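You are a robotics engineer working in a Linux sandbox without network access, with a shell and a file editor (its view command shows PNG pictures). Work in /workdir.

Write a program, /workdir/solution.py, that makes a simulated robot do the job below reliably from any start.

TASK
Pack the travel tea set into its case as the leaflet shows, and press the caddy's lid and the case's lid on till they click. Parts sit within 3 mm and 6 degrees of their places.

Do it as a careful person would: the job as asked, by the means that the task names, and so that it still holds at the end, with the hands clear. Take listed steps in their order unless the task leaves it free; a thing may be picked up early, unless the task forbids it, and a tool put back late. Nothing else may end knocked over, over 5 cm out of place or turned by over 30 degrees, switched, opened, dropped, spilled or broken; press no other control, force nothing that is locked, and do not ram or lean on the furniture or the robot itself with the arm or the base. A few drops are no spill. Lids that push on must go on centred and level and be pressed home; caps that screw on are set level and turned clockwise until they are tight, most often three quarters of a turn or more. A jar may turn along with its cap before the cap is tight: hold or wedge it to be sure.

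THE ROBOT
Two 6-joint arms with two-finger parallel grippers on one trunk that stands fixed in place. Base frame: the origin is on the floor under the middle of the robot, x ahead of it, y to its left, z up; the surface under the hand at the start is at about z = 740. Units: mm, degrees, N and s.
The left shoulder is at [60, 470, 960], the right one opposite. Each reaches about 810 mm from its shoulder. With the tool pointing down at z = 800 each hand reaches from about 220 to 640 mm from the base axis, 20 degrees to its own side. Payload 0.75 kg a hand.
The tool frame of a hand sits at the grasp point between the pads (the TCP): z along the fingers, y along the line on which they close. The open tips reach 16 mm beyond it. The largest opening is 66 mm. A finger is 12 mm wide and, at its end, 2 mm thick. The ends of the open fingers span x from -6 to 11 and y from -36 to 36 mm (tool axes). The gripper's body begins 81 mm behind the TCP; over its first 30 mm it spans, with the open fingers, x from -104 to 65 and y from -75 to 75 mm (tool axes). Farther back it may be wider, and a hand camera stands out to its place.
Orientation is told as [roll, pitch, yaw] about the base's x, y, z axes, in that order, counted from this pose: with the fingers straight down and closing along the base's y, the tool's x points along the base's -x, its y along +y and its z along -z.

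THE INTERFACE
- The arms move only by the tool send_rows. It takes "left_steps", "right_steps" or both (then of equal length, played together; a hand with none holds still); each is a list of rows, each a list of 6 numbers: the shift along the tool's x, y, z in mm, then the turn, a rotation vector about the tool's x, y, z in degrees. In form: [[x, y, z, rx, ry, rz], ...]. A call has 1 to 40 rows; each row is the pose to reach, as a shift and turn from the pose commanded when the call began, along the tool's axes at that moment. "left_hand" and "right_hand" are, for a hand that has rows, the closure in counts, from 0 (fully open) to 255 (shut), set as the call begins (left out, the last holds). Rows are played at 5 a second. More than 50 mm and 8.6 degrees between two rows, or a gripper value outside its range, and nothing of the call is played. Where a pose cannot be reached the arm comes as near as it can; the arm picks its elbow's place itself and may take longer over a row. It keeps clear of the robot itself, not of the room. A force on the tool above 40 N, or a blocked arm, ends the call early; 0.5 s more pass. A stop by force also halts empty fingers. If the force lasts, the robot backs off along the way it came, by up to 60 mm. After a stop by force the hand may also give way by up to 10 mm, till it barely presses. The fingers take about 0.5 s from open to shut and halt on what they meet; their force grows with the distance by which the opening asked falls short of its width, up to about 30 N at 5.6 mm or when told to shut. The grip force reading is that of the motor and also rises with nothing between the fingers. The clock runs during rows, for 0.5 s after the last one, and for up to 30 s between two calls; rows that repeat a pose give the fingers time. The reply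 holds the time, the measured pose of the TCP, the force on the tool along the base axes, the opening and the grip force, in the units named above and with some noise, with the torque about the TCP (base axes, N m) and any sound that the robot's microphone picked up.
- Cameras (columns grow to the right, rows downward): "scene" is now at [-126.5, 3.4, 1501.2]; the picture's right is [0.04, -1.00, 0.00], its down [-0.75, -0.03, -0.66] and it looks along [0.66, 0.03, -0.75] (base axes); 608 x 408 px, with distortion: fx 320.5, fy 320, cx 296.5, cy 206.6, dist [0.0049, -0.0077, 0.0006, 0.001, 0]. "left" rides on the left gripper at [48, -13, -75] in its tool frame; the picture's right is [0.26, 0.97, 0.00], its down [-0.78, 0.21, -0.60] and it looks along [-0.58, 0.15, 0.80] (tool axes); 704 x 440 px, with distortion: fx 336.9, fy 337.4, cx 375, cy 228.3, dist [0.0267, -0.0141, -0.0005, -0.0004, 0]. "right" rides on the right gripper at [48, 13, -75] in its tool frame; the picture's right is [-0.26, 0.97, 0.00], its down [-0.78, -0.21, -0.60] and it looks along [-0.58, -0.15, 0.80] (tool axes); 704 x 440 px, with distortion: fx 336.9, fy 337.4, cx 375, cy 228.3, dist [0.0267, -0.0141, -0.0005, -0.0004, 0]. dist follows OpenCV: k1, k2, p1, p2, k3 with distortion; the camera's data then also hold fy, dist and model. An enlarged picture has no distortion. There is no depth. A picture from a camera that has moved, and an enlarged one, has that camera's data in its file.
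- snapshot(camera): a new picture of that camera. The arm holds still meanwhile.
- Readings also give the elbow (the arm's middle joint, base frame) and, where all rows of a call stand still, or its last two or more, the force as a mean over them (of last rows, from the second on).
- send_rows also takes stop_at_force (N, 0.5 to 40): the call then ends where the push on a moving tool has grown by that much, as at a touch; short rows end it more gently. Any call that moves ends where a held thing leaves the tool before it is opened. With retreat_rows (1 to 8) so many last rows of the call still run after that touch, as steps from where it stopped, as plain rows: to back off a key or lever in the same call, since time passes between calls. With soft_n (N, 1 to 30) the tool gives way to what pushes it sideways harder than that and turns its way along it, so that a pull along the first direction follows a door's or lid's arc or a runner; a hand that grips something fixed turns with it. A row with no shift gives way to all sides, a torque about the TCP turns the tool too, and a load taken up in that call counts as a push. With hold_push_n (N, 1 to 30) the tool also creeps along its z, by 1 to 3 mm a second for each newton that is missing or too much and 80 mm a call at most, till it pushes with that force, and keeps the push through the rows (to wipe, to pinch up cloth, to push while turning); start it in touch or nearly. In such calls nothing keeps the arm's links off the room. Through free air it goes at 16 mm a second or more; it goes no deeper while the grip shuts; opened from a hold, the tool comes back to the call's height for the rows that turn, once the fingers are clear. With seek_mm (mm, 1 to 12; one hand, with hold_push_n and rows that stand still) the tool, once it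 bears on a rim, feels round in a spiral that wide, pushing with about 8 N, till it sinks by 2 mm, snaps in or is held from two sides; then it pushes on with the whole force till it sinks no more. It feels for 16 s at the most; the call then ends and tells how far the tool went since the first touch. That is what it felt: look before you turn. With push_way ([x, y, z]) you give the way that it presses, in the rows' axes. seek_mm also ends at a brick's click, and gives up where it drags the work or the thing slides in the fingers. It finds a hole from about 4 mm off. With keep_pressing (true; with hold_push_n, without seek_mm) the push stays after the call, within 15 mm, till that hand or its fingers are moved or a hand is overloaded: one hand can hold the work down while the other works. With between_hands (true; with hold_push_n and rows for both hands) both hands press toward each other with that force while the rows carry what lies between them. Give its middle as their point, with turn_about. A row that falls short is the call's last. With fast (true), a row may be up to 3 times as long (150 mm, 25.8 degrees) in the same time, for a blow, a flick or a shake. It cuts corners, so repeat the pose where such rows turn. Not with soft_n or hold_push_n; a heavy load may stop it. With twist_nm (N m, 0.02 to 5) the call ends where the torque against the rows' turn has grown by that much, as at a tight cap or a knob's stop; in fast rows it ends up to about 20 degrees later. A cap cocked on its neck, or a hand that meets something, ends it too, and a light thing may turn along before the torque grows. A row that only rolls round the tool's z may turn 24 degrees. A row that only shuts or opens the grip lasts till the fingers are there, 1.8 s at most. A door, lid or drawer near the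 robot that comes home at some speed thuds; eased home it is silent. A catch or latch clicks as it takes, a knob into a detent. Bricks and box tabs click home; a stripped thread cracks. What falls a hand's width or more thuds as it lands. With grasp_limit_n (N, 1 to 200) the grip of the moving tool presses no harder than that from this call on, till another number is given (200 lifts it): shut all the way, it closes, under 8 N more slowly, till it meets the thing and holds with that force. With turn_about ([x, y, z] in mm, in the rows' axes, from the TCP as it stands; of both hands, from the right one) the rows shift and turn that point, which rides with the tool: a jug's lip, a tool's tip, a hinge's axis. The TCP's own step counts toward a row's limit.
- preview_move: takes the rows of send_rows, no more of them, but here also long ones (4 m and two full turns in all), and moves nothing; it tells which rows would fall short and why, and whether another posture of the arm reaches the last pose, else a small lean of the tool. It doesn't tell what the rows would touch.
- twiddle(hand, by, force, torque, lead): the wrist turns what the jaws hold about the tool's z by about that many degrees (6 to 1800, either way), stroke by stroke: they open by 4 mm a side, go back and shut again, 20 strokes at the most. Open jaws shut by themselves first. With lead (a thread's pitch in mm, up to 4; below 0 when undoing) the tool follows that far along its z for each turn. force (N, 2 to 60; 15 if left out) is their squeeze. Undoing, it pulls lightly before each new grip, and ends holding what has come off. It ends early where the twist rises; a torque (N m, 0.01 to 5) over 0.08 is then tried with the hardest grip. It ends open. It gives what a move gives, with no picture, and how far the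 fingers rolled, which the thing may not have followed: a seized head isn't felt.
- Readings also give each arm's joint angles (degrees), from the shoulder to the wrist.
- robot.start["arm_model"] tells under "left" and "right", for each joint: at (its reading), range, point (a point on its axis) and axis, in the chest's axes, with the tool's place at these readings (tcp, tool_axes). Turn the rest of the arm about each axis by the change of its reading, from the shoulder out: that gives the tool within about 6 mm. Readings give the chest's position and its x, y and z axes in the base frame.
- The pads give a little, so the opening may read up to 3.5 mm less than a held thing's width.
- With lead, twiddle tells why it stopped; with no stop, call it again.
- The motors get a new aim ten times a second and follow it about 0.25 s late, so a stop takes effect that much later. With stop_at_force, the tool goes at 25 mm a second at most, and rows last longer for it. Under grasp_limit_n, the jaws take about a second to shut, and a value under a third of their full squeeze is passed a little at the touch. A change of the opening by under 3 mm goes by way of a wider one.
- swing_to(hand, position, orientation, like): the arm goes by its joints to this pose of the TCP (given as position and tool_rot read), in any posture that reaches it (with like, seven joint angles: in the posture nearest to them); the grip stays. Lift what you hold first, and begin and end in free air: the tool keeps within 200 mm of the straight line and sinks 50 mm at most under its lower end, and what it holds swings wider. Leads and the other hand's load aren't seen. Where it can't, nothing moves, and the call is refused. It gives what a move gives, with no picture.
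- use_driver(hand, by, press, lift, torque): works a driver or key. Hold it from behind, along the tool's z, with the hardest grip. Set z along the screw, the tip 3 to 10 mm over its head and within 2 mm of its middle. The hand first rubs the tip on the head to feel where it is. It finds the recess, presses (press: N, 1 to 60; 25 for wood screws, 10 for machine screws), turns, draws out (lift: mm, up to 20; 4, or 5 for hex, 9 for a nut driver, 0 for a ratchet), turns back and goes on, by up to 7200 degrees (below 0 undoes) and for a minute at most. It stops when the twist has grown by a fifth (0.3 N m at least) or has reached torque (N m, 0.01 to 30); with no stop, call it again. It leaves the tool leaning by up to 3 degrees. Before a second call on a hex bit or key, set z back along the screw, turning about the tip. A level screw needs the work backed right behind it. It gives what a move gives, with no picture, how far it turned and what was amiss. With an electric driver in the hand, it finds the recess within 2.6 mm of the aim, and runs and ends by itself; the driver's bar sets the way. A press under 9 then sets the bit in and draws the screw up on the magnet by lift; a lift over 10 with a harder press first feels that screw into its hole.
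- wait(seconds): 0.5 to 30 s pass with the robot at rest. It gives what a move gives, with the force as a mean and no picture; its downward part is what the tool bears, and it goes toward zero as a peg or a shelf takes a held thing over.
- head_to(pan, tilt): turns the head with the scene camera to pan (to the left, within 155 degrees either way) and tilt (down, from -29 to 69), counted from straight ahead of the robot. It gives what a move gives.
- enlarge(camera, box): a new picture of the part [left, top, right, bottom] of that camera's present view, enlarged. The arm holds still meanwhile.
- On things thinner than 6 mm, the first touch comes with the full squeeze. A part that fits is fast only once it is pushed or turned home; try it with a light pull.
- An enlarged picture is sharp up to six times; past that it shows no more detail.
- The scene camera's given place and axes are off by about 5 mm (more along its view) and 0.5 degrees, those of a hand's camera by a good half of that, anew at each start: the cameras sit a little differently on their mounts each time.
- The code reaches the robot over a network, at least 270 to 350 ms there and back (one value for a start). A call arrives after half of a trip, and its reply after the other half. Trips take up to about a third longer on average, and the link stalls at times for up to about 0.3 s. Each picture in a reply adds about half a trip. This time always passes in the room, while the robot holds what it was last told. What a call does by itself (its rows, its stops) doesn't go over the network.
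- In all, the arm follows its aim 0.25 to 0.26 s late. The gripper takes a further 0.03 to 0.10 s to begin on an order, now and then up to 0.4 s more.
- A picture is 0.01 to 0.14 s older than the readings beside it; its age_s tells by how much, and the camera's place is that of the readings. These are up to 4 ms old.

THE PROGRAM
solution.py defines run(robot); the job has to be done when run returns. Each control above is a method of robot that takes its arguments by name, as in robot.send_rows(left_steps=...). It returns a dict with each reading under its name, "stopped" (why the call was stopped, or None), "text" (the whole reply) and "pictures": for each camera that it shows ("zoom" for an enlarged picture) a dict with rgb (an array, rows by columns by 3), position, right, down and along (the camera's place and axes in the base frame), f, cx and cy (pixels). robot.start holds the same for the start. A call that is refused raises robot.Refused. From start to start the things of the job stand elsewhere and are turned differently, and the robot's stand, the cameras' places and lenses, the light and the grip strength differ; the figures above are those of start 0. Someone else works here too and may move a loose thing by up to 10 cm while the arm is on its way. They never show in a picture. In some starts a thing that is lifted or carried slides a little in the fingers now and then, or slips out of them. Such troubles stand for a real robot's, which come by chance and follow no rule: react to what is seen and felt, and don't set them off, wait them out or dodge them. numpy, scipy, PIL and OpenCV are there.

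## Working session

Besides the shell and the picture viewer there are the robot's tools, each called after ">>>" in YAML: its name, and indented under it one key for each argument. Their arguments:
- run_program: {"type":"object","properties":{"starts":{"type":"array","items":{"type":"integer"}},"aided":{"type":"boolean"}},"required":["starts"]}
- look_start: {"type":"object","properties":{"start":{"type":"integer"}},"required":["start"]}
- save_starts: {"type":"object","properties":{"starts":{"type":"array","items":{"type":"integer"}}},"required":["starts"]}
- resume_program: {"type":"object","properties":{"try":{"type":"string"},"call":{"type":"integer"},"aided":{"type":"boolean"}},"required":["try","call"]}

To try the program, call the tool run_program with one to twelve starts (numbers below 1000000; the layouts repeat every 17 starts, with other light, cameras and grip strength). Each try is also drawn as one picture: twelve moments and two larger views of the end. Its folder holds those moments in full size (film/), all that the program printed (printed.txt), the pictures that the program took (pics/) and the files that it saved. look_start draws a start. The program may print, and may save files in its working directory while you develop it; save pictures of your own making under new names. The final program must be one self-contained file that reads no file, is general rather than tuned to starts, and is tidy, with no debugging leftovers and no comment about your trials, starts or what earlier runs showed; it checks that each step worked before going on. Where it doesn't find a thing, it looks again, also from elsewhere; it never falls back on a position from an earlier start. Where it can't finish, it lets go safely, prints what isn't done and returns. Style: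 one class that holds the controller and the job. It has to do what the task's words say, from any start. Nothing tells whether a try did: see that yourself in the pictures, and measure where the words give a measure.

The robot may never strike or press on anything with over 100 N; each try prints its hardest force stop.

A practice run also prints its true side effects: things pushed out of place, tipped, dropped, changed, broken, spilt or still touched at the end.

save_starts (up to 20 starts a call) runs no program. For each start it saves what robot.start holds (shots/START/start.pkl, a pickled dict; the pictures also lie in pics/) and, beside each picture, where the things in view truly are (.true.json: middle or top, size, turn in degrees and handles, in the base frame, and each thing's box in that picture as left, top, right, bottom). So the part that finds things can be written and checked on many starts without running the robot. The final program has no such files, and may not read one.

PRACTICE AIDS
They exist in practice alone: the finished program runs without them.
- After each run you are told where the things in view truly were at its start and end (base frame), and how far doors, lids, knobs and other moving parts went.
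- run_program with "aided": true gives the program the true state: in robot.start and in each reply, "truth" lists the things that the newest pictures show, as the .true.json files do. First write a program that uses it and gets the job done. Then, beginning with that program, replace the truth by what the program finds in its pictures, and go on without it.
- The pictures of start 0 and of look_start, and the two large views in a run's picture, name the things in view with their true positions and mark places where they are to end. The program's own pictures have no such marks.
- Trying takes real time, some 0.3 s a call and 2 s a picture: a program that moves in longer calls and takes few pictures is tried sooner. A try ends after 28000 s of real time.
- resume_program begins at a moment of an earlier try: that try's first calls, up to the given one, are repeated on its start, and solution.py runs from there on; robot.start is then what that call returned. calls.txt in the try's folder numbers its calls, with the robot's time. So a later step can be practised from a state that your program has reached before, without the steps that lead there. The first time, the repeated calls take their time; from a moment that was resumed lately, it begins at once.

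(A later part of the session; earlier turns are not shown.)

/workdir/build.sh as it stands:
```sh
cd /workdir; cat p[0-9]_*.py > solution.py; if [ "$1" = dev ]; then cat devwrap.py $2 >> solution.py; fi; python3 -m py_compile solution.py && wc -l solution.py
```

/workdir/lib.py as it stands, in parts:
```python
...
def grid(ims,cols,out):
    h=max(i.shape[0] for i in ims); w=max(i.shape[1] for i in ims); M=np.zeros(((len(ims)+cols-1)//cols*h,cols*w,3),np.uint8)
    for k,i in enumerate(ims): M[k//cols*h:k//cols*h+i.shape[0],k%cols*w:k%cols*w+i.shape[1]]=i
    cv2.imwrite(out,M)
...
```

View /workdir/v/a.png

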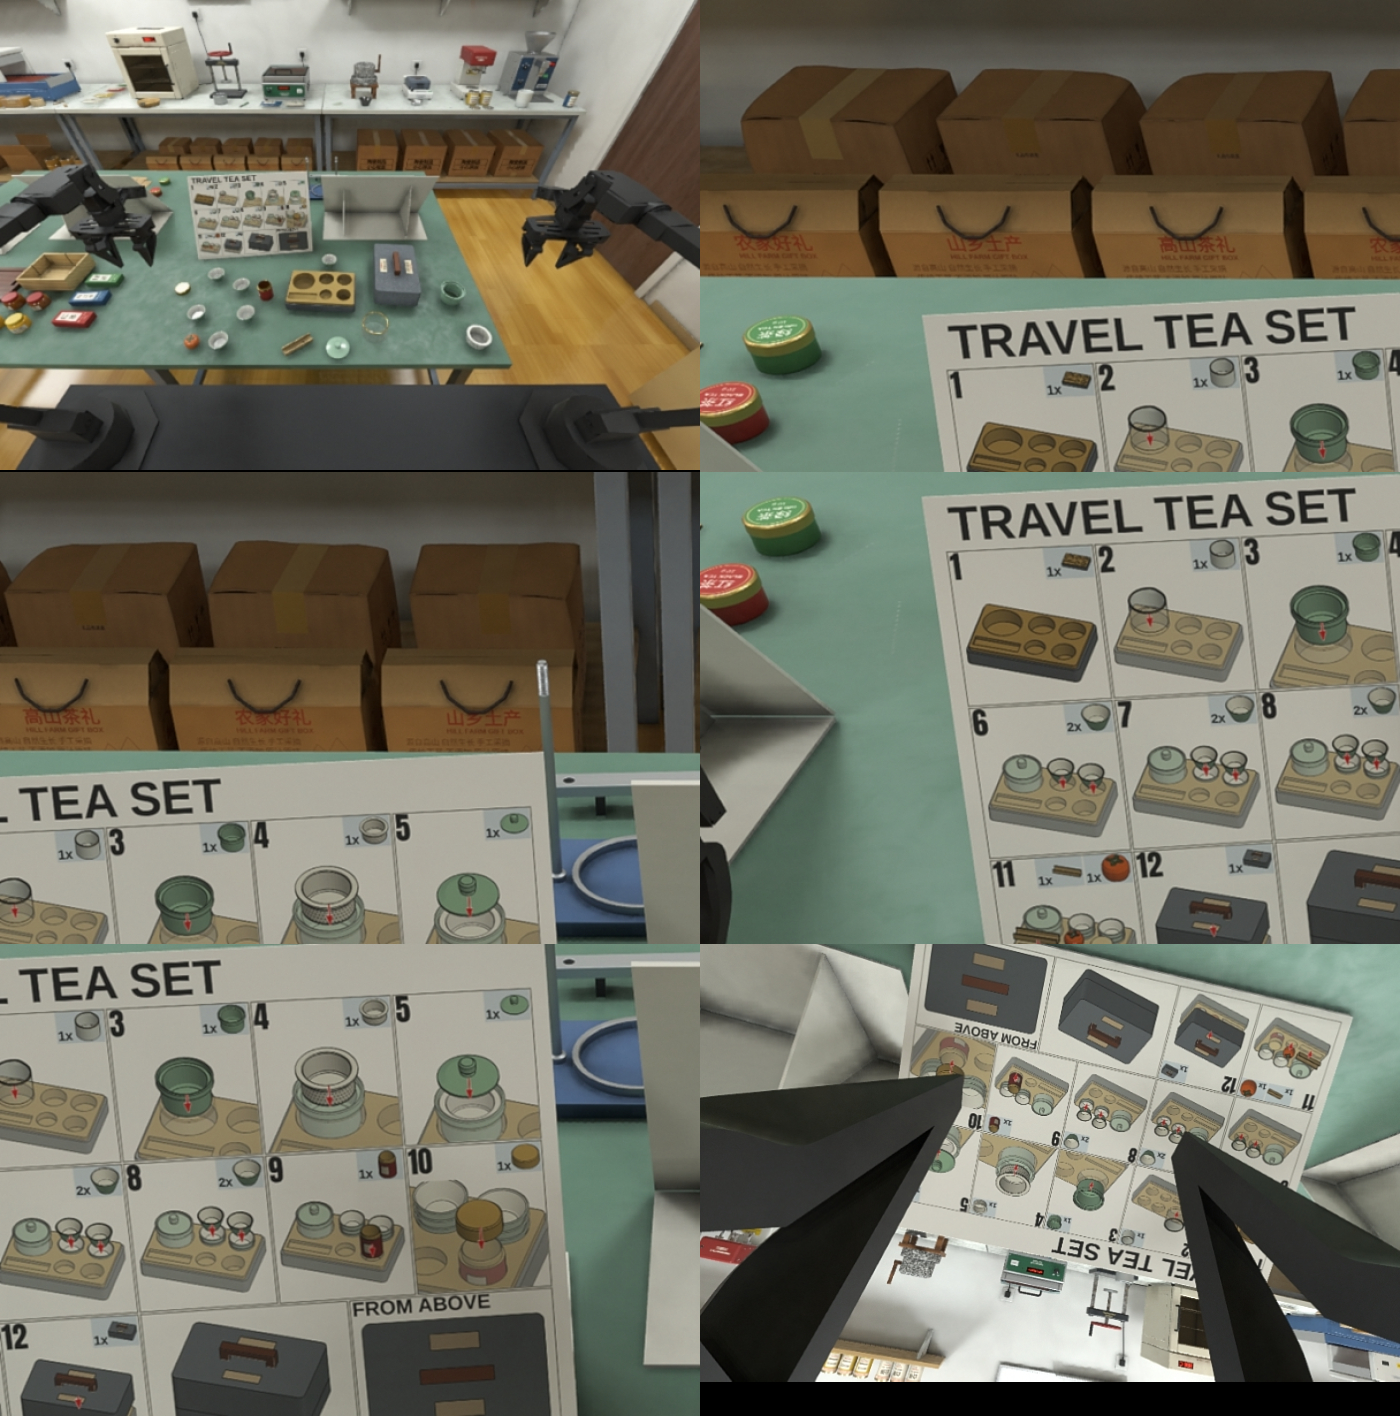

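```bash
cd /workdir && bash build.sh && awk 'length>130' solution.py; grep -nE "open\(|pickle|truth|import " solution.py; cat p1_math.py p2_shapes.py; python3 -m pyflakes solution.py 2>&1 | head
```

```text
1661 solution.py
6:from collections import Counter, namedtuple
7:from contextlib import suppress
8:from itertools import islice, permutations, product, takewhile
10:import cv2
11:import numpy as np
12:from scipy.linalg import block_diag
13:from scipy.ndimage import maximum_filter1d
14:from scipy.signal import correlate
15:from scipy.spatial import KDTree
16:from scipy.spatial.transform import Rotation
"""Packs the travel tea set into its case, in the order of the leaflet.

Lengths are in mm and angles in degrees. A pose is a 4 x 4 matrix in the base frame; a part's
own frame lies in the middle of its underside, with z up.
"""
from collections import Counter, namedtuple
from contextlib import suppress
from itertools import islice, permutations, product, takewhile

import cv2
import numpy as np
from scipy.linalg import block_diag
from scipy.ndimage import maximum_filter1d
from scipy.signal import correlate
from scipy.spatial import KDTree
from scipy.spatial.transform import Rotation

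X, Y, Z = np.eye(3)
RAD = np.pi / 180
TABLE = 740.0
WORK_AREA = np.array([[220, -640], [760, 660]], float)   # the corners of what is searched


# ---------------------------------------------------------------- poses

def rot(vector):
    return cv2.Rodrigues(np.asarray(vector, float) * RAD)[0]


def rotvec(matrix):
    return Rotation.from_matrix(matrix[:3, :3]).as_rotvec(degrees=True)


def pose(position=(0, 0, 0), rotation=np.eye(3)):
    result = np.eye(4)
    result[:3, :3], result[:3, 3] = rotation, position
    return result


def upright(x, y, z, yaw=0.0):
    return pose((x, y, z), rot(Z * yaw))


def inverse(frame):
    return pose(-frame[:3, 3] @ frame[:3, :3], frame[:3, :3].T)


def apply(frame, points):
    return np.asarray(points, float) @ frame[:3, :3].T + frame[:3, 3]


def nudged(frame, twist):
    """The pose shifted, and turned about its own origin, along the outer axes."""
    return pose(frame[:3, 3] + twist[:3], rot(twist[3:]) @ frame[:3, :3])


def shifted(frame, shift):
    return pose(frame[:3, 3] + shift, frame[:3, :3])


def gap(start, end):
    """The twist with which nudged() takes start to end."""
    return np.r_[end[:3, 3] - start[:3, 3], rotvec(end[:3, :3] @ start[:3, :3].T)]


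def lever(arm):
    """Takes a twist about one point to the same twist about a point that lies arm away."""
    result = np.eye(6)
    result[:3, 3:] = np.cross(np.eye(3), arm).T * RAD
    return result


def both(rotation):
    """Takes a twist from the axes of this rotation to the outer ones."""
    return np.kron(np.eye(2), rotation[:3, :3])


def yaw_of(frame):
    return np.arctan2(frame[1, 0], frame[0, 0]) / RAD


def tilt_of(frame):
    return np.arccos(np.clip(frame[2, 2], -1, 1)) / RAD


def wrapped(angle, period=360.0):
    return (angle + period / 2) % period - period / 2


def norm(vectors):
    return np.linalg.norm(vectors, axis=-1)


def unit(vectors):
    return vectors / (norm(vectors)[..., None] + 1e-9)


def spread(shift, turn):
    """Covariance of a twist from standard deviations (one for all axes, or one for each)."""
    return np.diag(np.r_[np.broadcast_to(shift, 3), np.broadcast_to(turn, 3)].astype(float) ** 2)


def doubt_on_table(shift, turn):
    return spread((shift, shift, 0.2), (0.1, 0.1, turn))


def level_grid(z, pitch):
    """Points all over the work area at one height; rows run along x and columns along y."""
    x, y = np.meshgrid(*[np.arange(low, high, pitch) for low, high in WORK_AREA.T], indexing='ij')
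    return np.dstack([x, y, np.full_like(x, z)])

# ---------------------------------------------------------------- shapes
# An edge is a set of rows: point (3), tangent (3), outward way (3), rounding radius, and the
# step in brightness going outward (1 brighter, -1 darker, 0 not known).

def edge_rows(points, tangents, outward, rounding, step):
    rows = np.zeros((len(points), 11))
    rows[:, :3], rows[:, 3:6], rows[:, 6:9] = points, tangents, outward
    rows[:, 9], rows[:, 10] = rounding, step
    return rows


def ring(radius, z, step=0, rounding=0.0, centre=(0, 0), count=72):
    angle = (np.arange(count) + 0.5) * 2 * np.pi / count
    out = np.c_[np.cos(angle), np.sin(angle), np.zeros(count)]
    return edge_rows(out * radius + [*centre, z], np.cross(Z, out), out, rounding, step)


def circle(radius, z, count=12):
    return ring(radius, z, count=count)[:, :3]


def line(start, end, outward, step=0, rounding=0.0, pitch=4.0):
    start, end = np.array(start, float), np.array(end, float)
    count = max(2, round(norm(end - start) / pitch))
    share = (np.arange(count)[:, None] + 0.5) / count
    return edge_rows(start + share * (end - start), unit(end - start), outward, rounding, step)


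def rectangle(half_x, half_y, z, step=0, rounding=0.0, centre=(0, 0), corner=0.0, pitch=4.0):
    middle = np.array([*centre, z], float)
    sides = [(X, half_x, Y, half_y), (-X, half_x, Y, half_y), (Y, half_y, X, half_x), (-Y, half_y, X, half_x)]
    return np.vstack([line(middle + out * far - way * (half - corner), middle + out * far + way * (half - corner),
                           out, step, rounding, pitch) for out, far, way, half in sides])


def trough_end(x, radius):
    """The U at the end of the scoop's trough."""
    angle = np.linspace(0, np.pi, 14)
    out = np.c_[np.zeros(14), np.cos(angle), -np.sin(angle)]
    return edge_rows(out * radius + [x, 0, 11], np.cross(X, out), out, 0, 0)


def in_block(points, half_x, half_y, top, corner=0.0):
    beyond = np.maximum(np.abs(points[..., :2]) - [half_x - corner, half_y - corner], 0)
    return (norm(beyond) <= corner) & (points[..., 2] > 0) & (points[..., 2] < top)


class Shape:
    """What a thing looks like (its edges) and the room that it takes (solid)."""

    def __init__(self, edges, radius, height, solid, box=(0, 0), period=0, hollow=False):
        self.fixed_edges = np.vstack(edges)
        self.radius, self.height, self.solid = radius, height, solid
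        self.box = np.array(box, float)   # half its length and width, unless it is round
        self.period = period              # the turn after which it looks the same, unless it is round
        self.hollow = hollow              # whether it leaves all its own edges in sight
        self.outline = rectangle(*box, 0, pitch=10)[:, :3] if period else circle(radius, 0, 16)
        self.hull = np.vstack([self.outline, self.outline + Z * height])
        self.ball = np.hypot(radius, height / 2)   # how far it reaches from its middle

    def twin(self, frame):
        """The turn nearest to this frame's among those that do not show on the thing."""
        yaw = yaw_of(frame)
        return upright(0, 0, 0, yaw - wrapped(yaw, self.period) if self.period else yaw)

    def distance(self, points):
        """How far points lie outside its footprint."""
        if not self.box.any():
            return norm(points[..., :2]) - self.radius
        beyond = np.abs(points[..., :2]) - self.box
        return norm(np.maximum(beyond, 0)) + np.minimum(beyond.max(axis=-1), 0)

    def edges(self, eye):
        return self.fixed_edges

    def marks(self, picture, frame):
        """How far, in mm, marks on the thing are seen from where they should be, and how a twist moves them."""
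        return np.zeros(0), np.zeros((0, 6))

    def hides(self, points, eye, start=1.6):
        """Which of these points lie behind the thing, seen from the eye (all in its own frame)."""
        way = unit(eye - points)
        to_middle = Z * self.height / 2 - points
        nearest, ball = np.sum(to_middle * way, axis=1), self.ball
        hidden = np.zeros(len(points), bool)
        near = (norm(to_middle - nearest[:, None] * way) < ball) & (nearest > -ball)
        along = np.maximum(nearest[near] - ball, start)[:, None] + np.arange(0, 2 * ball, max(0.9, ball / 70))
        along = np.minimum(along, norm(eye - points[near])[:, None])
        hidden[near] = self.solid(points[near, None] + along[..., None] * way[near, None]).any(axis=1)
        return hidden


class Round(Shape):
    """A turned part, given by its half section; flanks are the walls whose outline shows."""
    FINE = 4

    def __init__(self, section, rings, flanks=(), clear=False):
        self.section, self.flanks = np.array(section, float), flanks
        radius, height = self.section.max(axis=0)
        self.filled = np.zeros((int(height * self.FINE) + 4, int(radius * self.FINE) + 4), np.uint8)
        if not clear:
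            cv2.fillPoly(self.filled, [np.int32(self.section * self.FINE + [0, 1])], 1)
            self.filled = cv2.erode(self.filled, np.ones((3, 3), np.uint8))
        super().__init__(rings, radius, height, self.within)

    def within(self, points):
        row = np.clip(points[..., 2] * self.FINE + 1, 0, len(self.filled) - 1).astype(int)
        column = np.minimum(np.hypot(points[..., 0], points[..., 1]) * self.FINE, self.filled.shape[1] - 1)
        return self.filled[row, column.astype(int)] > 0

    def lying(self, tilt):
        """Its pose when it lies on its side, tilted so far, with its middle above the origin."""
        turned = rot(Y * tilt)
        return pose((-turned[0, 2] * self.height / 2, 0, -min(self.section @ turned[2, ::2])), turned)

    def edges(self, eye):
        rows = [self.fixed_edges]
        for (r0, z0), (r1, z1) in self.flanks:
            cosine = (r0 + (eye[2] - z0) * (r1 - r0) / (z1 - z0)) / (np.hypot(eye[0], eye[1]) + 1e-9)
            for side in (-1, 1) if abs(cosine) < 0.9 else ():
                angle = np.arctan2(eye[1], eye[0]) + side * np.arccos(cosine)
                out = np.array([np.cos(angle), np.sin(angle), 0])
                rows.append(line(out * r0 + Z * z0, out * r1 + Z * z1, out, pitch=3.0))
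        return np.vstack(rows)


class Shell(Shape):
    """One half of the case. Seen from low down, its sides tell more than its top."""
    CORNER = 9.5

    def __init__(self, top_edges, side_edges, wall, height, solid, period):
        super().__init__(top_edges, 130, height, solid, (110, 70), period)
        self.side_edges, self.wall = side_edges, wall

    def edges(self, eye):
        if eye[2] > 0.6 * norm(eye[:2]):
            return self.fixed_edges
        rows = list(self.side_edges)
        for way in product((-1, 1), repeat=2):
            if np.sum(eye[:2] * way > self.box) == 1:
                spot = (self.box - self.CORNER) * way
                rows.append(line((*spot, 4), (*spot, self.wall - 4), (*way, 0), 0, self.CORNER, pitch=self.wall / 25))
        return np.vstack(rows)


class Fruit(Shape):
    """A plump thing: its outline runs lower on the side that faces the eye, and its calyx shows how it leans."""
    DISC = np.array([spot for spot in product(range(-16, 17), repeat=2) if np.hypot(*spot) < 16.5])

    def __init__(self, radius, height, outline, slant, calyx):
        super().__init__([outline], radius, height, lambda p: norm(p - Z * height / 2) < height / 2, hollow=True)
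        self.slant, self.calyx = slant, calyx

    def marks(self, picture, frame):
        middle, calyx = apply(frame, [Z * self.height / 2, Z * self.calyx])
        across = unit(np.cross(middle, Y))
        axes = np.array([across, np.cross(unit(middle), across)])
        points = middle + self.DISC @ axes
        red, green, _ = np.log(sample(picture.smooth, picture.pixels(points)) + 5).T
        leaves = points[(red - green < 0.4 * np.percentile(red - green, 70)) & (red < np.percentile(red, 70) - 0.3)]
        leaves = leaves[picture.unscreened(leaves - self.radius * unit(leaves))]
        if not 0.06 < len(leaves) / len(points) < 0.5:
            return super().marks(picture, frame)
        return axes @ (unit(leaves.mean(axis=0)) * norm(calyx) - calyx), axes @ lever(calyx - frame[:3, 3])[:3]

    def edges(self, eye):
        rows = self.fixed_edges.copy()
        facing = np.sum(unit(eye - rows[:, :3]) * rows[:, 6:9], axis=1)
        rows[:, 2] -= self.slant * np.clip(4 * facing, -1, 1)
        return rows
python3.13: No module named pyflakes
```

>>> run_program:
  starts: [100,101,102,103,104,105,106,107,108,109,110,111]
  aided: false

```text
start 100: the program ran to its end; ended at 1074 s after 614 calls; force stops 0; side effects: none; picture: runs/036_start100/film.png
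truly, at the start (base frame, mm): fitted travel case middle [552.0, -25.0, 759.0], turned -92.0 degrees; glass pitcher middle [327.0, -133.0, 767.0], turned 100.0 degrees; travel teapot middle [550.0, -461.0, 763.0], turned 166.0 degrees; china strainer middle [364.0, -322.0, 755.0], turned 5.0 degrees; travel teapot lid middle [373.0, -22.0, 754.0], turned 121.0 degrees; travel cup middle [392.0, 89.0, 755.0], turned -116.0 degrees; travel cup middle [608.0, 235.0, 755.0], turned -86.0 degrees; travel cup middle [525.0, 331.0, 755.0], turned -10.0 degrees; travel cup middle [500.0, 160.0, 755.0], turned -159.0 degrees; travel cup middle [330.0, 380.0, 755.0], turned 34.0 degrees; travel cup middle [428.0, 442.0, 755.0], turned 22.0 degrees; pocket caddy middle [442.0, 245.0, 769.0], turned 161.0 degrees; clay persimmon middle [310.0, 83.0, 755.0], turned 84.0 degrees; bamboo leaf scoop middle [308.0, 231.0, 748.0], turned -102.0 degrees; pocket caddy lid middle [532.0, 236.0, 748.0], turned -171.0 degrees; travel case lid middle [564.0, -285.0, 786.0], turned 9.0 degrees
truly, at the end (base frame, mm): fitted travel case middle [367.0, 40.0, 759.0], turned -90.0 degrees; travel teapot middle [385.0, 101.0, 790.0], turned -102.0 degrees; china strainer middle [386.0, 100.0, 793.0], turned 86.0 degrees; travel case lid middle [367.0, 40.0, 817.0], turned 90.0 degrees; red tea bar middle [405.0, 695.0, 752.0], turned -3.0 degrees; blue tea bar middle [482.0, 695.0, 752.0], turned 3.0 degrees
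Packed the pitcher: 0.6 mm, 1 deg off
Packed the teapot: 1.0 mm, 0 deg off
Packed the strainer: 1.7 mm, 0 deg off
Packed the teapot lid: 0.5 mm, 0 deg off
Packed the cup: 0.6 mm, 1 deg off
Packed the cup: 0.4 mm, 0 deg off
Packed the cup: 0.7 mm, 0 deg off
Packed the cup: 0.7 mm, 0 deg off
Packed the cup: 0.8 mm, 0 deg off
Packed the cup: 0.1 mm, 0 deg off
Packed the caddy: 1.2 mm, 1 deg off
Packed the caddy lid: 0.5 mm, 0 deg off, clicked
Packed the scoop: 1.2 mm, 1 deg off
Packed the persimmon: 0.2 mm, 0 deg off
Packed the case lid: 0.6 mm, 0 deg off, clicked

start 101: the program ran to its end; ended at 659 s after 372 calls; force stops 0; side effects: none; picture: runs/036_start101/film.png
truly, at the start (base frame, mm): fitted travel case middle [553.0, 14.0, 759.0], turned -100.0 degrees; glass pitcher middle [367.0, -435.0, 767.0], turned 17.0 degrees; travel teapot middle [342.0, -233.0, 763.0], turned -62.0 degrees; china strainer middle [554.0, -174.0, 755.0], turned 74.0 degrees; travel teapot lid middle [319.0, -101.0, 754.0], turned -179.0 degrees; travel cup middle [324.0, 278.0, 755.0], turned 13.0 degrees; travel cup middle [602.0, 212.0, 755.0], turned 22.0 degrees; travel cup middle [367.0, 166.0, 755.0], turned 122.0 degrees; travel cup middle [406.0, -113.0, 755.0], turned 112.0 degrees; travel cup middle [402.0, 379.0, 755.0], turned -144.0 degrees; travel cup middle [509.0, 294.0, 755.0], turned -71.0 degrees; pocket caddy middle [523.0, 206.0, 769.0], turned -89.0 degrees; clay persimmon middle [590.0, 415.0, 755.0], turned -88.0 degrees; bamboo leaf scoop middle [380.0, 27.0, 748.0], turned 34.0 degrees; pocket caddy lid middle [514.0, 378.0, 748.0], turned -41.0 degrees; travel case lid middle [541.0, -383.0, 786.0], turned -178.0 degrees
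truly, at the end (base frame, mm): fitted travel case middle [362.0, 33.0, 759.0], turned -91.0 degrees; glass pitcher middle [383.0, 93.0, 775.0], turned 95.0 degrees; travel teapot middle [382.0, 94.0, 790.0], turned -19.0 degrees; travel teapot lid middle [382.0, 94.0, 816.0], turned -175.0 degrees; travel cup middle [324.0, 278.0, 755.0], turned 13.0 degrees; travel cup middle [602.0, 212.0, 755.0], turned 22.0 degrees; travel cup middle [353.0, 192.0, 759.0], turned 175.0 degrees; travel cup middle [450.0, -161.0, 755.0], turned 121.0 degrees; travel cup middle [402.0, 379.0, 755.0], turned -144.0 degrees; travel cup middle [509.0, 294.0, 755.0], turned -71.0 degrees; pocket caddy middle [523.0, 206.0, 769.0], turned -89.0 degrees; clay persimmon middle [590.0, 415.0, 755.0], turned -88.0 degrees; bamboo leaf scoop middle [473.0, 476.0, 748.0], turned 1.0 degrees; pocket caddy lid middle [514.0, 378.0, 748.0], turned -41.0 degrees; travel case lid middle [541.0, -383.0, 786.0], turned -178.0 degrees; red tea bar middle [405.0, 695.0, 752.0], turned -3.0 degrees
Setback: the teapot lid slipped out of the fingers.
Packed the pitcher: 0.8 mm, 2 deg off
Packed the teapot: 0.9 mm, 0 deg off
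Packed the strainer: 0.3 mm, 0 deg off
Packed the teapot lid: 1.1 mm, 0 deg off
Setback: the cup slipped out of the fingers.
Setback: the cup is not where it was.
Setback: the cup is not where it was.
Setback: the cup is not where it was.
Setback: the cup is not where it was.
Setback: the cup is not where it was.
Setback: the cup is not where it was.
Setback: the cup is not where it was.
Setback: the cup is not where it was.
Setback: the cup is not where it was.
Giving up: the cup is not where it was. Not done: cup, cup, cup, cup, cup, cup, caddy, caddy lid, scoop, persimmon, case lid

start 102: the program ran to its end; ended at 1016 s after 555 calls; force stops 0; side effects: none; picture: runs/036_start102/film.png
truly, at the start (base frame, mm): fitted travel case middle [525.0, -20.0, 759.0], turned -90.0 degrees; glass pitcher middle [370.0, -205.0, 767.0], turned -94.0 degrees; travel teapot middle [378.0, -345.0, 763.0], turned -100.0 degrees; china strainer middle [418.0, -506.0, 755.0], turned -179.0 degrees; travel teapot lid middle [352.0, -73.0, 754.0], turned -162.0 degrees; travel cup middle [652.0, 153.0, 755.0], turned 75.0 degrees; travel cup middle [426.0, 393.0, 755.0], turned -159.0 degrees; travel cup middle [524.0, 281.0, 755.0], turned -41.0 degrees; travel cup middle [372.0, 109.0, 755.0], turned -96.0 degrees; travel cup middle [316.0, 384.0, 755.0], turned -176.0 degrees; travel cup middle [522.0, 387.0, 755.0], turned 65.0 degrees; pocket caddy middle [323.0, 227.0, 769.0], turned -166.0 degrees; clay persimmon middle [375.0, 42.0, 755.0], turned 166.0 degrees; bamboo leaf scoop middle [296.0, -252.0, 748.0], turned -100.0 degrees; pocket caddy lid middle [441.0, 250.0, 748.0], turned -180.0 degrees; travel case lid middle [582.0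, -300.0, 786.0], turned 158.0 degrees
truly, at the end (base frame, mm): fitted travel case middle [362.0, 10.0, 759.0], turned -89.0 degrees; glass pitcher middle [382.0, 72.0, 775.0], turned -33.0 degrees; travel teapot middle [382.0, 72.0, 790.0], turned -27.0 degrees; china strainer middle [380.0, 71.0, 793.0], turned -92.0 degrees; bamboo leaf scoop middle [319.0, 66.0, 779.0], turned -89.0 degrees; travel case lid middle [362.0, 11.0, 817.0], turned -89.0 degrees; red tea bar middle [405.0, 695.0, 752.0], turned -3.0 degrees; blue tea bar middle [482.0, 695.0, 752.0], turned 3.0 degrees
Packed the pitcher: 0.9 mm, 1 deg off
Packed the teapot: 0.9 mm, 0 deg off
Packed the strainer: 0.7 mm, 0 deg off
Packed the teapot lid: 0.4 mm, 0 deg off
Packed the cup: 0.4 mm, 1 deg off
Packed the cup: 0.4 mm, 1 deg off
Packed the cup: 0.5 mm, 0 deg off
Packed the cup: 0.6 mm, 0 deg off
Packed the cup: 0.7 mm, 0 deg off
Packed the cup: 0.7 mm, 0 deg off
Packed the caddy: 0.5 mm, 0 deg off
Packed the caddy lid: 0.7 mm, 0 deg off, clicked
Packed the scoop: 0.7 mm, 1 deg off
Packed the persimmon: 0.8 mm, 0 deg off
Packed the case lid: 0.8 mm, 0 deg off, clicked

start 103: the program ran to its end; ended at 942 s after 538 calls; force stops 0; side effects: none; picture: runs/036_start103/film.png
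truly, at the start (base frame, mm): fitted travel case middle [564.0, 94.0, 759.0], turned 97.0 degrees; glass pitcher middle [362.0, -51.0, 767.0], turned -109.0 degrees; travel teapot middle [377.0, -201.0, 763.0], turned -103.0 degrees; china strainer middle [350.0, -326.0, 755.0], turned 16.0 degrees; travel teapot lid middle [396.0, 48.0, 754.0], turned 180.0 degrees; travel cup middle [482.0, 263.0, 755.0], turned -90.0 degrees; travel cup middle [570.0, 329.0, 755.0], turned -120.0 degrees; travel cup middle [619.0, 483.0, 755.0], turned 176.0 degrees; travel cup middle [437.0, 522.0, 755.0], turned -106.0 degrees; travel cup middle [475.0, 392.0, 755.0], turned 26.0 degrees; travel cup middle [532.0, 522.0, 755.0], turned -86.0 degrees; pocket caddy middle [398.0, 285.0, 769.0], turned -114.0 degrees; clay persimmon middle [328.0, 487.0, 755.0], turned -78.0 degrees; bamboo leaf scoop middle [377.0, 170.0, 748.0], turned -35.0 degrees; pocket caddy lid middle [325.0, 276.0, 748.0], turned 90.0 degrees; travel case lid middle [582.0, -197.0, 786.0], turned 45.0 degrees
truly, at the end (base frame, mm): fitted travel case middle [364.0, 10.0, 759.0], turned 91.0 degrees; travel teapot middle [345.0, -51.0, 790.0], turned -85.0 degrees; china strainer middle [345.0, -51.0, 793.0], turned 49.0 degrees; travel case lid middle [364.0, 10.0, 817.0], turned 90.0 degrees
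Packed the pitcher: 0.8 mm, 1 deg off
Packed the teapot: 0.8 mm, 0 deg off
Packed the strainer: 1.3 mm, 0 deg off
Packed the teapot lid: 0.4 mm, 0 deg off
Packed the cup: 0.6 mm, 1 deg off
Packed the cup: 1.1 mm, 1 deg off
Packed the cup: 1.2 mm, 1 deg off
Packed the cup: 0.5 mm, 1 deg off
Packed the cup: 0.6 mm, 1 deg off
Packed the cup: 1.3 mm, 1 deg off
Packed the caddy: 0.3 mm, 0 deg off
Packed the caddy lid: 0.1 mm, 0 deg off, clicked
Packed the scoop: 0.1 mm, 0 deg off
Packed the persimmon: 0.1 mm, 0 deg off
Packed the case lid: 0.5 mm, 0 deg off, clicked

start 104: the program ran to its end; ended at 1038 s after 587 calls; force stops 0; side effects: none; picture: runs/036_start104/film.png
truly, at the start (base frame, mm): fitted travel case middle [517.0, 24.0, 759.0], turned -85.0 degrees; glass pitcher middle [390.0, -161.0, 767.0], turned -84.0 degrees; travel teapot middle [404.0, -279.0, 763.0], turned -93.0 degrees; china strainer middle [398.0, -447.0, 755.0], turned 151.0 degrees; travel teapot lid middle [333.0, 2.0, 754.0], turned -83.0 degrees; travel cup middle [383.0, 503.0, 755.0], turned -138.0 degrees; travel cup middle [389.0, 392.0, 755.0], turned -86.0 degrees; travel cup middle [308.0, 402.0, 755.0], turned 15.0 degrees; travel cup middle [647.0, -55.0, 755.0], turned -1.0 degrees; travel cup middle [544.0, 272.0, 755.0], turned 62.0 degrees; travel cup middle [633.0, 291.0, 755.0], turned -125.0 degrees; pocket caddy middle [323.0, 199.0, 769.0], turned -166.0 degrees; clay persimmon middle [485.0, 475.0, 755.0], turned -173.0 degrees; bamboo leaf scoop middle [320.0, -96.0, 748.0], turned -89.0 degrees; pocket caddy lid middle [403.0, 266.0, 748.0], turned 23.0 degrees; travel case lid middle [589.0, -232.0, 786.0], turned 31.0 degrees
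truly, at the end (base frame, mm): fitted travel case middle [369.0, 10.0, 759.0], turned -90.0 degrees; travel teapot middle [389.0, 70.0, 790.0], turned -38.0 degrees; china strainer middle [388.0, 71.0, 793.0], turned -130.0 degrees; travel case lid middle [369.0, 10.0, 817.0], turned 90.0 degrees; red tea bar middle [405.0, 745.0, 752.0], turned -3.0 degrees
Packed the pitcher: 1.1 mm, 0 deg off
Packed the teapot: 1.0 mm, 0 deg off
Packed the strainer: 1.7 mm, 0 deg off
Packed the teapot lid: 0.1 mm, 0 deg off
Packed the cup: 0.8 mm, 0 deg off
Packed the cup: 0.9 mm, 0 deg off
Packed the cup: 0.7 mm, 0 deg off
Packed the cup: 0.3 mm, 0 deg off
Packed the cup: 1.4 mm, 0 deg off
Packed the cup: 0.8 mm, 0 deg off
Packed the caddy: 0.4 mm, 1 deg off
Packed the caddy lid: 0.5 mm, 0 deg off, clicked
Packed the scoop: 0.6 mm, 1 deg off
Packed the persimmon: 1.0 mm, 0 deg off
Packed the case lid: 0.3 mm, 0 deg off, clicked

start 105: the program ran to its end; ended at 940 s after 537 calls; force stops 0; side effects: none; picture: runs/036_start105/film.png
truly, at the start (base frame, mm): fitted travel case middle [531.0, -22.0, 759.0], turned -91.0 degrees; glass pitcher middle [494.0, -202.0, 767.0], turned 108.0 degrees; travel teapot middle [397.0, -309.0, 763.0], turned -10.0 degrees; china strainer middle [529.0, -476.0, 755.0], turned -154.0 degrees; travel teapot lid middle [369.0, -106.0, 754.0], turned 60.0 degrees; travel cup middle [490.0, 289.0, 755.0], turned -83.0 degrees; travel cup middle [587.0, 396.0, 755.0], turned -10.0 degrees; travel cup middle [495.0, 186.0, 755.0], turned -158.0 degrees; travel cup middle [362.0, 194.0, 755.0], turned -158.0 degrees; travel cup middle [498.0, 473.0, 755.0], turned -157.0 degrees; travel cup middle [493.0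, 392.0, 755.0], turned 95.0 degrees; pocket caddy middle [615.0, 287.0, 769.0], turned 88.0 degrees; clay persimmon middle [598.0, 193.0, 755.0], turned -99.0 degrees; bamboo leaf scoop middle [386.0, 313.0, 748.0], turned -50.0 degrees; pocket caddy lid middle [393.0, 85.0, 748.0], turned 103.0 degrees; travel case lid middle [649.0, -278.0, 786.0], turned -95.0 degrees
truly, at the end (base frame, mm): fitted travel case middle [365.0, 14.0, 759.0], turned -89.0 degrees; travel teapot middle [383.0, 75.0, 790.0], turned 55.0 degrees; china strainer middle [383.0, 75.0, 793.0], turned -58.0 degrees; travel case lid middle [365.0, 14.0, 817.0], turned -89.0 degrees; red tea bar middle [405.0, 695.0, 752.0], turned -3.0 degrees; blue tea bar middle [482.0, 695.0, 752.0], turned 3.0 degrees
Packed the pitcher: 0.9 mm, 1 deg off
Packed the teapot: 0.8 mm, 0 deg off
Packed the strainer: 1.7 mm, 0 deg off
Packed the teapot lid: 1.1 mm, 1 deg off
Packed the cup: 0.5 mm, 0 deg off
Packed the cup: 0.2 mm, 0 deg off
Packed the cup: 0.6 mm, 0 deg off
Packed the cup: 0.8 mm, 0 deg off
Packed the cup: 0.6 mm, 0 deg off
Packed the cup: 0.2 mm, 0 deg off
Packed the caddy: 0.8 mm, 1 deg off
Packed the caddy lid: 0.5 mm, 0 deg off, clicked
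Packed the scoop: 0.2 mm, 1 deg off
Packed the persimmon: 0.8 mm, 1 deg off
Packed the case lid: 0.4 mm, 0 deg off, clicked

start 106: the program ran to its end; ended at 1210 s after 679 calls; force stops 0; side effects: none; picture: runs/036_start106/film.png
truly, at the start (base frame, mm): fitted travel case middle [511.0, 56.0, 759.0], turned -93.0 degrees; glass pitcher middle [365.0, -103.0, 767.0], turned 14.0 degrees; travel teapot middle [492.0, -362.0, 763.0], turned 55.0 degrees; china strainer middle [341.0, -394.0, 755.0], turned -95.0 degrees; travel teapot lid middle [315.0, 4.0, 754.0], turned 75.0 degrees; travel cup middle [645.0, 35.0, 755.0], turned -42.0 degrees; travel cup middle [576.0, 419.0, 755.0], turned 155.0 degrees; travel cup middle [417.0, 280.0, 755.0], turned 116.0 degrees; travel cup middle [327.0, 334.0, 755.0], turned 161.0 degrees; travel cup middle [528.0, 322.0, 755.0], turned -28.0 degrees; travel cup middle [419.0, 429.0, 755.0], turned 13.0 degrees; pocket caddy middle [502.0, 237.0, 769.0], turned -165.0 degrees; clay persimmon middle [330.0, 413.0, 755.0], turned 98.0 degrees; bamboo leaf scoop middle [324.0, 116.0, 748.0], turned 123.0 degrees; pocket caddy lid middle [525.0, 519.0, 748.0], turned 65.0 degrees; travel case lid middle [574.0, -189.0, 786.0], turned 176.0 degrees
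truly, at the end (base frame, mm): fitted travel case middle [365.0, 12.0, 759.0], turned -91.0 degrees; travel teapot lid middle [387.0, 74.0, 816.0], turned 73.0 degrees; travel case lid middle [365.0, 12.0, 817.0], turned -91.0 degrees
Setback: the pitcher hangs askew in the fingers.
Packed the pitcher: 0.7 mm, 1 deg off
Packed the teapot: 0.2 mm, 0 deg off
Packed the strainer: 0.2 mm, 0 deg off
Setback: the teapot lid hangs askew in the fingers.
Packed the teapot lid: 1.2 mm, 0 deg off
Packed the cup: 0.2 mm, 0 deg off
Packed the cup: 0.6 mm, 0 deg off
Packed the cup: 0.7 mm, 0 deg off
Packed the cup: 0.2 mm, 0 deg off
Packed the cup: 1.0 mm, 1 deg off
Packed the cup: 0.2 mm, 0 deg off
Packed the caddy: 1.0 mm, 1 deg off
Packed the caddy lid: 0.4 mm, 1 deg off, clicked
Packed the scoop: 0.7 mm, 0 deg off
Packed the persimmon: 0.6 mm, 1 deg off
Packed the case lid: 0.5 mm, 0 deg off, clicked

start 107: the program ran to its end; ended at 1103 s after 609 calls; force stops 0; side effects: none; picture: runs/036_start107/film.png
truly, at the start (base frame, mm): fitted travel case middle [500.0, -47.0, 759.0], turned -77.0 degrees; glass pitcher middle [319.0, -221.0, 767.0], turned -51.0 degrees; travel teapot middle [318.0, -390.0, 763.0], turned -109.0 degrees; china strainer middle [401.0, -506.0, 755.0], turned 66.0 degrees; travel teapot lid middle [340.0, -89.0, 754.0], turned -47.0 degrees; travel cup middle [516.0, 128.0, 755.0], turned -105.0 degrees; travel cup middle [530.0, 209.0, 755.0], turned -3.0 degrees; travel cup middle [541.0, 344.0, 755.0], turned -10.0 degrees; travel cup middle [421.0, 168.0, 755.0], turned -55.0 degrees; travel cup middle [354.0, 30.0, 755.0], turned 72.0 degrees; travel cup middle [568.0, 439.0, 755.0], turned -9.0 degrees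; pocket caddy middle [275.0, 15.0, 769.0], turned -60.0 degrees; clay persimmon middle [337.0, 401.0, 755.0], turned -152.0 degrees; bamboo leaf scoop middle [301.0, 153.0, 748.0], turned 37.0 degrees; pocket caddy lid middle [360.0, 272.0, 748.0], turned -91.0 degrees; travel case lid middle [569.0, -310.0, 786.0], turned -155.0 degrees
truly, at the end (base frame, mm): fitted travel case middle [363.0, 11.0, 759.0], turned -89.0 degrees; glass pitcher middle [383.0, 73.0, 775.0], turned 10.0 degrees; travel teapot middle [382.0, 73.0, 790.0], turned -19.0 degrees; china strainer middle [382.0, 73.0, 793.0], turned 157.0 degrees; travel teapot lid middle [382.0, 72.0, 816.0], turned -47.0 degrees; travel case lid middle [363.0, 11.0, 816.0], turned -89.0 degrees; red tea bar middle [355.0, 695.0, 752.0], turned -3.0 degrees; blue tea bar middle [432.0, 695.0, 752.0], turned 3.0 degrees; green tea bar middle [510.0, 695.0, 752.0], turned 0.0 degrees
Setback: the cup is not where it was.
Packed the pitcher: 1.0 mm, 0 deg off
Packed the teapot: 0.3 mm, 0 deg off
Packed the strainer: 0.8 mm, 0 deg off
Packed the teapot lid: 0.6 mm, 0 deg off
Packed the cup: 0.7 mm, 1 deg off
Packed the cup: 0.3 mm, 0 deg off
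Packed the cup: 0.5 mm, 0 deg off
Packed the cup: 0.2 mm, 0 deg off
Packed the cup: 0.3 mm, 0 deg off
Packed the cup: 0.7 mm, 0 deg off
Packed the caddy: 0.7 mm, 1 deg off
Packed the caddy lid: 0.5 mm, 0 deg off, clicked
Packed the scoop: 0.8 mm, 1 deg off
Packed the persimmon: 1.0 mm, 0 deg off
Packed the case lid: 0.4 mm, 0 deg off, clicked

start 108: the program ran to its end; ended at 1054 s after 613 calls; force stops 0; side effects: none; picture: runs/036_start108/film.png
truly, at the start (base frame, mm): fitted travel case middle [525.0, 30.0, 759.0], turned -90.0 degrees; glass pitcher middle [377.0, -174.0, 767.0], turned -104.0 degrees; travel teapot middle [349.0, -301.0, 763.0], turned 18.0 degrees; china strainer middle [409.0, -466.0, 755.0], turned 14.0 degrees; travel teapot lid middle [380.0, -8.0, 754.0], turned 59.0 degrees; travel cup middle [492.0, 195.0, 755.0], turned 103.0 degrees; travel cup middle [587.0, 302.0, 755.0], turned -178.0 degrees; travel cup middle [559.0, 427.0, 755.0], turned -1.0 degrees; travel cup middle [315.0, 222.0, 755.0], turned -12.0 degrees; travel cup middle [388.0, 475.0, 755.0], turned -120.0 degrees; travel cup middle [493.0, 279.0, 755.0], turned 74.0 degrees; pocket caddy middle [408.0, 120.0, 769.0], turned 133.0 degrees; clay persimmon middle [408.0, 319.0, 755.0], turned -82.0 degrees; bamboo leaf scoop middle [335.0, 126.0, 748.0], turned -70.0 degrees; pocket caddy lid middle [336.0, 345.0, 748.0], turned 54.0 degrees; travel case lid middle [597.0, -243.0, 786.0], turned 44.0 degrees
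truly, at the end (base frame, mm): fitted travel case middle [361.0, 10.0, 759.0], turned -90.0 degrees; travel case lid middle [361.0, 10.0, 816.0], turned 91.0 degrees; red tea bar middle [405.0, 745.0, 752.0], turned -3.0 degrees
Packed the pitcher: 0.8 mm, 1 deg off
Packed the teapot: 0.8 mm, 0 deg off
Packed the strainer: 1.1 mm, 0 deg off
Packed the teapot lid: 0.6 mm, 0 deg off
Packed the cup: 1.2 mm, 1 deg off
Packed the cup: 0.8 mm, 1 deg off
Setback: the cup slipped out of the fingers.
Packed the cup: 0.1 mm, 0 deg off
Packed the cup: 0.2 mm, 0 deg off
Packed the cup: 0.6 mm, 0 deg off
Packed the cup: 0.3 mm, 0 deg off
Packed the caddy: 0.7 mm, 1 deg off
Packed the caddy lid: 0.4 mm, 0 deg off, clicked
Packed the scoop: 0.8 mm, 0 deg off
Setback: the persimmon is not where it was.
Packed the persimmon: 0.9 mm, 1 deg off
Packed the case lid: 0.3 mm, 0 deg off, clicked

start 109: the program ran to its end; ended at 1031 s after 594 calls; force stops 0; side effects: none; picture: runs/036_start109/film.png
truly, at the start (base frame, mm): fitted travel case middle [554.0, 16.0, 759.0], turned -100.0 degrees; glass pitcher middle [465.0, -224.0, 767.0], turned 165.0 degrees; travel teapot middle [369.0, -337.0, 763.0], turned -172.0 degrees; china strainer middle [391.0, -447.0, 755.0], turned -132.0 degrees; travel teapot lid middle [396.0, -109.0, 754.0], turned 154.0 degrees; travel cup middle [321.0, 99.0, 755.0], turned 18.0 degrees; travel cup middle [550.0, 209.0, 755.0], turned 178.0 degrees; travel cup middle [556.0, 303.0, 755.0], turned -170.0 degrees; travel cup middle [544.0, 465.0, 755.0], turned 25.0 degrees; travel cup middle [405.0, 168.0, 755.0], turned 177.0 degrees; travel cup middle [441.0, 322.0, 755.0], turned 169.0 degrees; pocket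 caddy middle [300.0, -109.0, 769.0], turned 2.0 degrees; clay persimmon middle [371.0, 445.0, 755.0], turned 113.0 degrees; bamboo leaf scoop middle [344.0, 9.0, 748.0], turned -46.0 degrees; pocket caddy lid middle [628.0, 422.0, 748.0], turned -17.0 degrees; travel case lid middle [616.0, -318.0, 786.0], turned -102.0 degrees
truly, at the end (base frame, mm): fitted travel case middle [362.0, 12.0, 759.0], turned -89.0 degrees; glass pitcher middle [381.0, 73.0, 775.0], turned -121.0 degrees; travel teapot middle [380.0, 73.0, 790.0], turned -93.0 degrees; china strainer middle [379.0, 72.0, 793.0], turned -55.0 degrees; travel case lid middle [361.0, 12.0, 817.0], turned -89.0 degrees; red tea bar middle [405.0, 695.0, 752.0], turned -3.0 degrees; blue tea bar middle [482.0, 695.0, 752.0], turned 3.0 degrees
Packed the pitcher: 0.8 mm, 1 deg off
Packed the teapot: 0.6 mm, 0 deg off
Packed the strainer: 2.2 mm, 1 deg off
Packed the teapot lid: 0.9 mm, 0 deg off
Packed the cup: 0.8 mm, 0 deg off
Packed the cup: 0.9 mm, 0 deg off
Packed the cup: 1.6 mm, 0 deg off
Packed the cup: 1.1 mm, 0 deg off
Packed the cup: 1.2 mm, 0 deg off
Packed the cup: 1.8 mm, 0 deg off
Packed the caddy: 0.9 mm, 2 deg off
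Packed the caddy lid: 0.3 mm, 0 deg off, clicked
Packed the scoop: 0.9 mm, 0 deg off
Packed the persimmon: 0.7 mm, 1 deg off
Packed the case lid: 0.3 mm, 0 deg off, clicked

start 110: the program ran to its end; ended at 1075 s after 603 calls; force stops 0; side effects: none; picture: runs/036_start110/film.png
truly, at the start (base frame, mm): fitted travel case middle [459.0, 82.0, 759.0], turned 87.0 degrees; glass pitcher middle [372.0, -157.0, 767.0], turned 40.0 degrees; travel teapot middle [429.0, -357.0, 763.0], turned -104.0 degrees; china strainer middle [303.0, -277.0, 755.0], turned 105.0 degrees; travel teapot lid middle [275.0, 61.0, 754.0], turned 168.0 degrees; travel cup middle [592.0, 486.0, 755.0], turned -14.0 degrees; travel cup middle [375.0, 559.0, 755.0], turned 22.0 degrees; travel cup middle [508.0, 248.0, 755.0], turned 9.0 degrees; travel cup middle [281.0, -30.0, 755.0], turned 85.0 degrees; travel cup middle [472.0, 337.0, 755.0], turned 26.0 degrees; travel cup middle [300.0, 365.0, 755.0], turned 97.0 degrees; pocket caddy middle [379.0, 409.0, 769.0], turned 94.0 degrees; clay persimmon middle [385.0, 303.0, 755.0], turned -46.0 degrees; bamboo leaf scoop middle [353.0, 236.0, 748.0], turned 168.0 degrees; pocket caddy lid middle [551.0, 574.0, 748.0], turned -68.0 degrees; travel case lid middle [585.0, -195.0, 786.0], turned -12.0 degrees
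truly, at the end (base frame, mm): fitted travel case middle [366.0, 7.0, 759.0], turned 90.0 degrees; travel case lid middle [366.0, 7.0, 816.0], turned 90.0 degrees
Setback: the pitcher slipped out of the fingers.
Packed the pitcher: 0.3 mm, 0 deg off
Packed the teapot: 0.2 mm, 0 deg off
Packed the strainer: 0.7 mm, 0 deg off
Packed the teapot lid: 1.1 mm, 0 deg off
Packed the cup: 0.8 mm, 2 deg off
Packed the cup: 1.3 mm, 0 deg off
Packed the cup: 0.6 mm, 0 deg off
Setback: the cup is not where it was.
Packed the cup: 0.7 mm, 0 deg off
Packed the cup: 1.0 mm, 0 deg off
Packed the cup: 1.5 mm, 0 deg off
Packed the caddy: 1.0 mm, 1 deg off
Packed the caddy lid: 0.5 mm, 1 deg off, clicked
Packed the scoop: 1.2 mm, 0 deg off
Packed the persimmon: 0.8 mm, 0 deg off
Packed the case lid: 0.9 mm, 0 deg off, clicked

start 111: the program ran to its end; ended at 1073 s after 607 calls; force stops 0; side effects: none; picture: runs/036_start111/film.png
truly, at the start (base frame, mm): fitted travel case middle [500.0, -68.0, 759.0], turned -92.0 degrees; glass pitcher middle [365.0, -192.0, 767.0], turned -11.0 degrees; travel teapot middle [358.0, -308.0, 763.0], turned -110.0 degrees; china strainer middle [393.0, -465.0, 755.0], turned 145.0 degrees; travel teapot lid middle [367.0, -48.0, 754.0], turned 158.0 degrees; travel cup middle [439.0, 137.0, 755.0], turned 166.0 degrees; travel cup middle [587.0, 182.0, 755.0], turned 123.0 degrees; travel cup middle [588.0, 345.0, 755.0], turned 68.0 degrees; travel cup middle [672.0, -87.0, 755.0], turned -2.0 degrees; travel cup middle [558.0, 472.0, 755.0], turned 143.0 degrees; travel cup middle [468.0, 357.0, 755.0], turned -178.0 degrees; pocket caddy middle [392.0, 253.0, 769.0], turned 56.0 degrees; clay persimmon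 middle [314.0, 259.0, 755.0], turned -137.0 degrees; bamboo leaf scoop middle [489.0, 231.0, 748.0], turned 9.0 degrees; pocket caddy lid middle [354.0, 130.0, 748.0], turned -2.0 degrees; travel case lid middle [605.0, -370.0, 786.0], turned 20.0 degrees
truly, at the end (base frame, mm): fitted travel case middle [361.0, 11.0, 759.0], turned -90.0 degrees; travel teapot middle [381.0, 72.0, 790.0], turned -44.0 degrees; china strainer middle [381.0, 72.0, 793.0], turned -124.0 degrees; travel case lid middle [361.0, 11.0, 817.0], turned 90.0 degrees; red tea bar middle [405.0, 695.0, 752.0], turned -3.0 degrees; blue tea bar middle [482.0, 695.0, 752.0], turned 3.0 degrees
Packed the pitcher: 0.9 mm, 1 deg off
Packed the teapot: 0.5 mm, 0 deg off
Packed the strainer: 0.7 mm, 0 deg off
Packed the teapot lid: 0.3 mm, 0 deg off
Packed the cup: 0.7 mm, 0 deg off
Packed the cup: 0.2 mm, 1 deg off
Packed the cup: 1.2 mm, 0 deg off
Packed the cup: 0.5 mm, 0 deg off
Packed the cup: 0.5 mm, 0 deg off
Packed the cup: 0.9 mm, 0 deg off
Packed the caddy: 0.2 mm, 1 deg off
Packed the caddy lid: 0.9 mm, 0 deg off, clicked
Packed the scoop: 0.9 mm, 0 deg off
Packed the persimmon: 0.2 mm, 0 deg off
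Packed the case lid: 0.3 mm, 0 deg off, clicked
```

```bash
cd /workdir; cp solution.py bak8/solution_final.py; ls runs/036_start101/pics/*.png | tail -82 | head -22 | xargs -n1 basename | tr '\n' ' '; sed -n 255,285p runs/036_start101/calls.txt | cut -c1-150; cat x2.py
```

```text
264_right.png 267_right.png 278_right.png 281_right.png 283_right.png 290_right.png 294_right.png 299_left.png 301_left.png 310_left.png 315_scene.png 316_zoom.png 317_zoom.png 318_zoom.png 319_zoom.png 320_zoom.png 321_zoom.png 323_left.png 326_scene.png 327_zoom.png 328_zoom.png 329_zoom.png 255 457.4 s snapshot
256 462.3 s send_rows
257 463.5 s swing_to
258 466.7 s send_rows
259 467.2 s snapshot
260 469.7 s send_rows
261 470.1 s snapshot
262 472.1 s send_rows
263 473.6 s send_rows
264 475.1 s send_rows
265 476.7 s send_rows
266 478.6 s send_rows
267 480.1 s send_rows
268 482.2 s send_rows
269 484.1 s send_rows
270 484.5 s snapshot
271 487.8 s send_rows
272 491.3 s send_rows
273 492.6 s swing_to
274 493.0 s snapshot
275 493.6 s enlarge
276 494.2 s enlarge
277 494.8 s enlarge
278 495.3 s enlarge
279 495.9 s enlarge
280 496.6 s enlarge
281 504.8 s send_rows
282 505.2 s snapshot
283 509.7 s send_rows
284 510.9 s swing_to
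285 511.4 s snapshot

# ---- test: lay parts on their side, find them again, stand them up
def _run(s):
    s.persist(s.get_ready); rng=np.random.default_rng(int(s.case.place[1]*10)%1000)
    for kind in ['cup','caddy','cup',rng.choice(['teapot','strainer'])]:
        try:
            s.clear_hands(); s.survey()
            parts=[t for t in s.loose_parts() if t.kind==kind and tilt_of(t.pose)<20 and s.plan(t)]; part=min(parts,key=lambda t:s.plan(t).cost); arm=s.plan(part).arm; plan=None
            for spot in islice(s.free_spots(part,arm,()),6):
                for yaw in rng.uniform(0,360,5):
                    lie=upright(*spot[:3,3],yaw)@part.shape.lying(FALLEN_TILTS[kind]); plan=s.plan(part,lie)
                    if plan and plan.cost<500: break
                    plan=None
                if plan: break
            if not plan: s.report('no way to lay',kind); continue
            s.report('  LAY',kind,spot[:2,3],round(yaw)); s.pick(part,plan)
            try: s.set_down(plan.arm,lie@plan.turn)
            except Setback as e: s.report('  lay:',e)
            part.reset(upright(*part.place[:2],TABLE),doubt_on_table(40,20))
            for attempt in range(3):
                try:
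                    s.clear_hands(); s.survey(); s.report('found',kind,'lost' if part.lost else '',round(tilt_of(part.pose)),part.place.round())
                    if part.lost: break
                    s.set_aside(part); s.report('stood up',kind); break
                except Setback as e: s.report('setback',e)
        except Setback as e: s.report('setback outer',e)
    s.clear_hands()
Dev.run=_run
```

```bash
cd /workdir && python3 - <<'E'
from lib import *
d='runs/036_start101/pics/'
ims=[cv2.imread(d+f) for f in ('310_left.png','323_left.png','316_zoom.png','317_zoom.png','318_zoom.png','319_zoom.png')]
grid(ims,2,'v/a.png')
E
```

```text
(no output)
```

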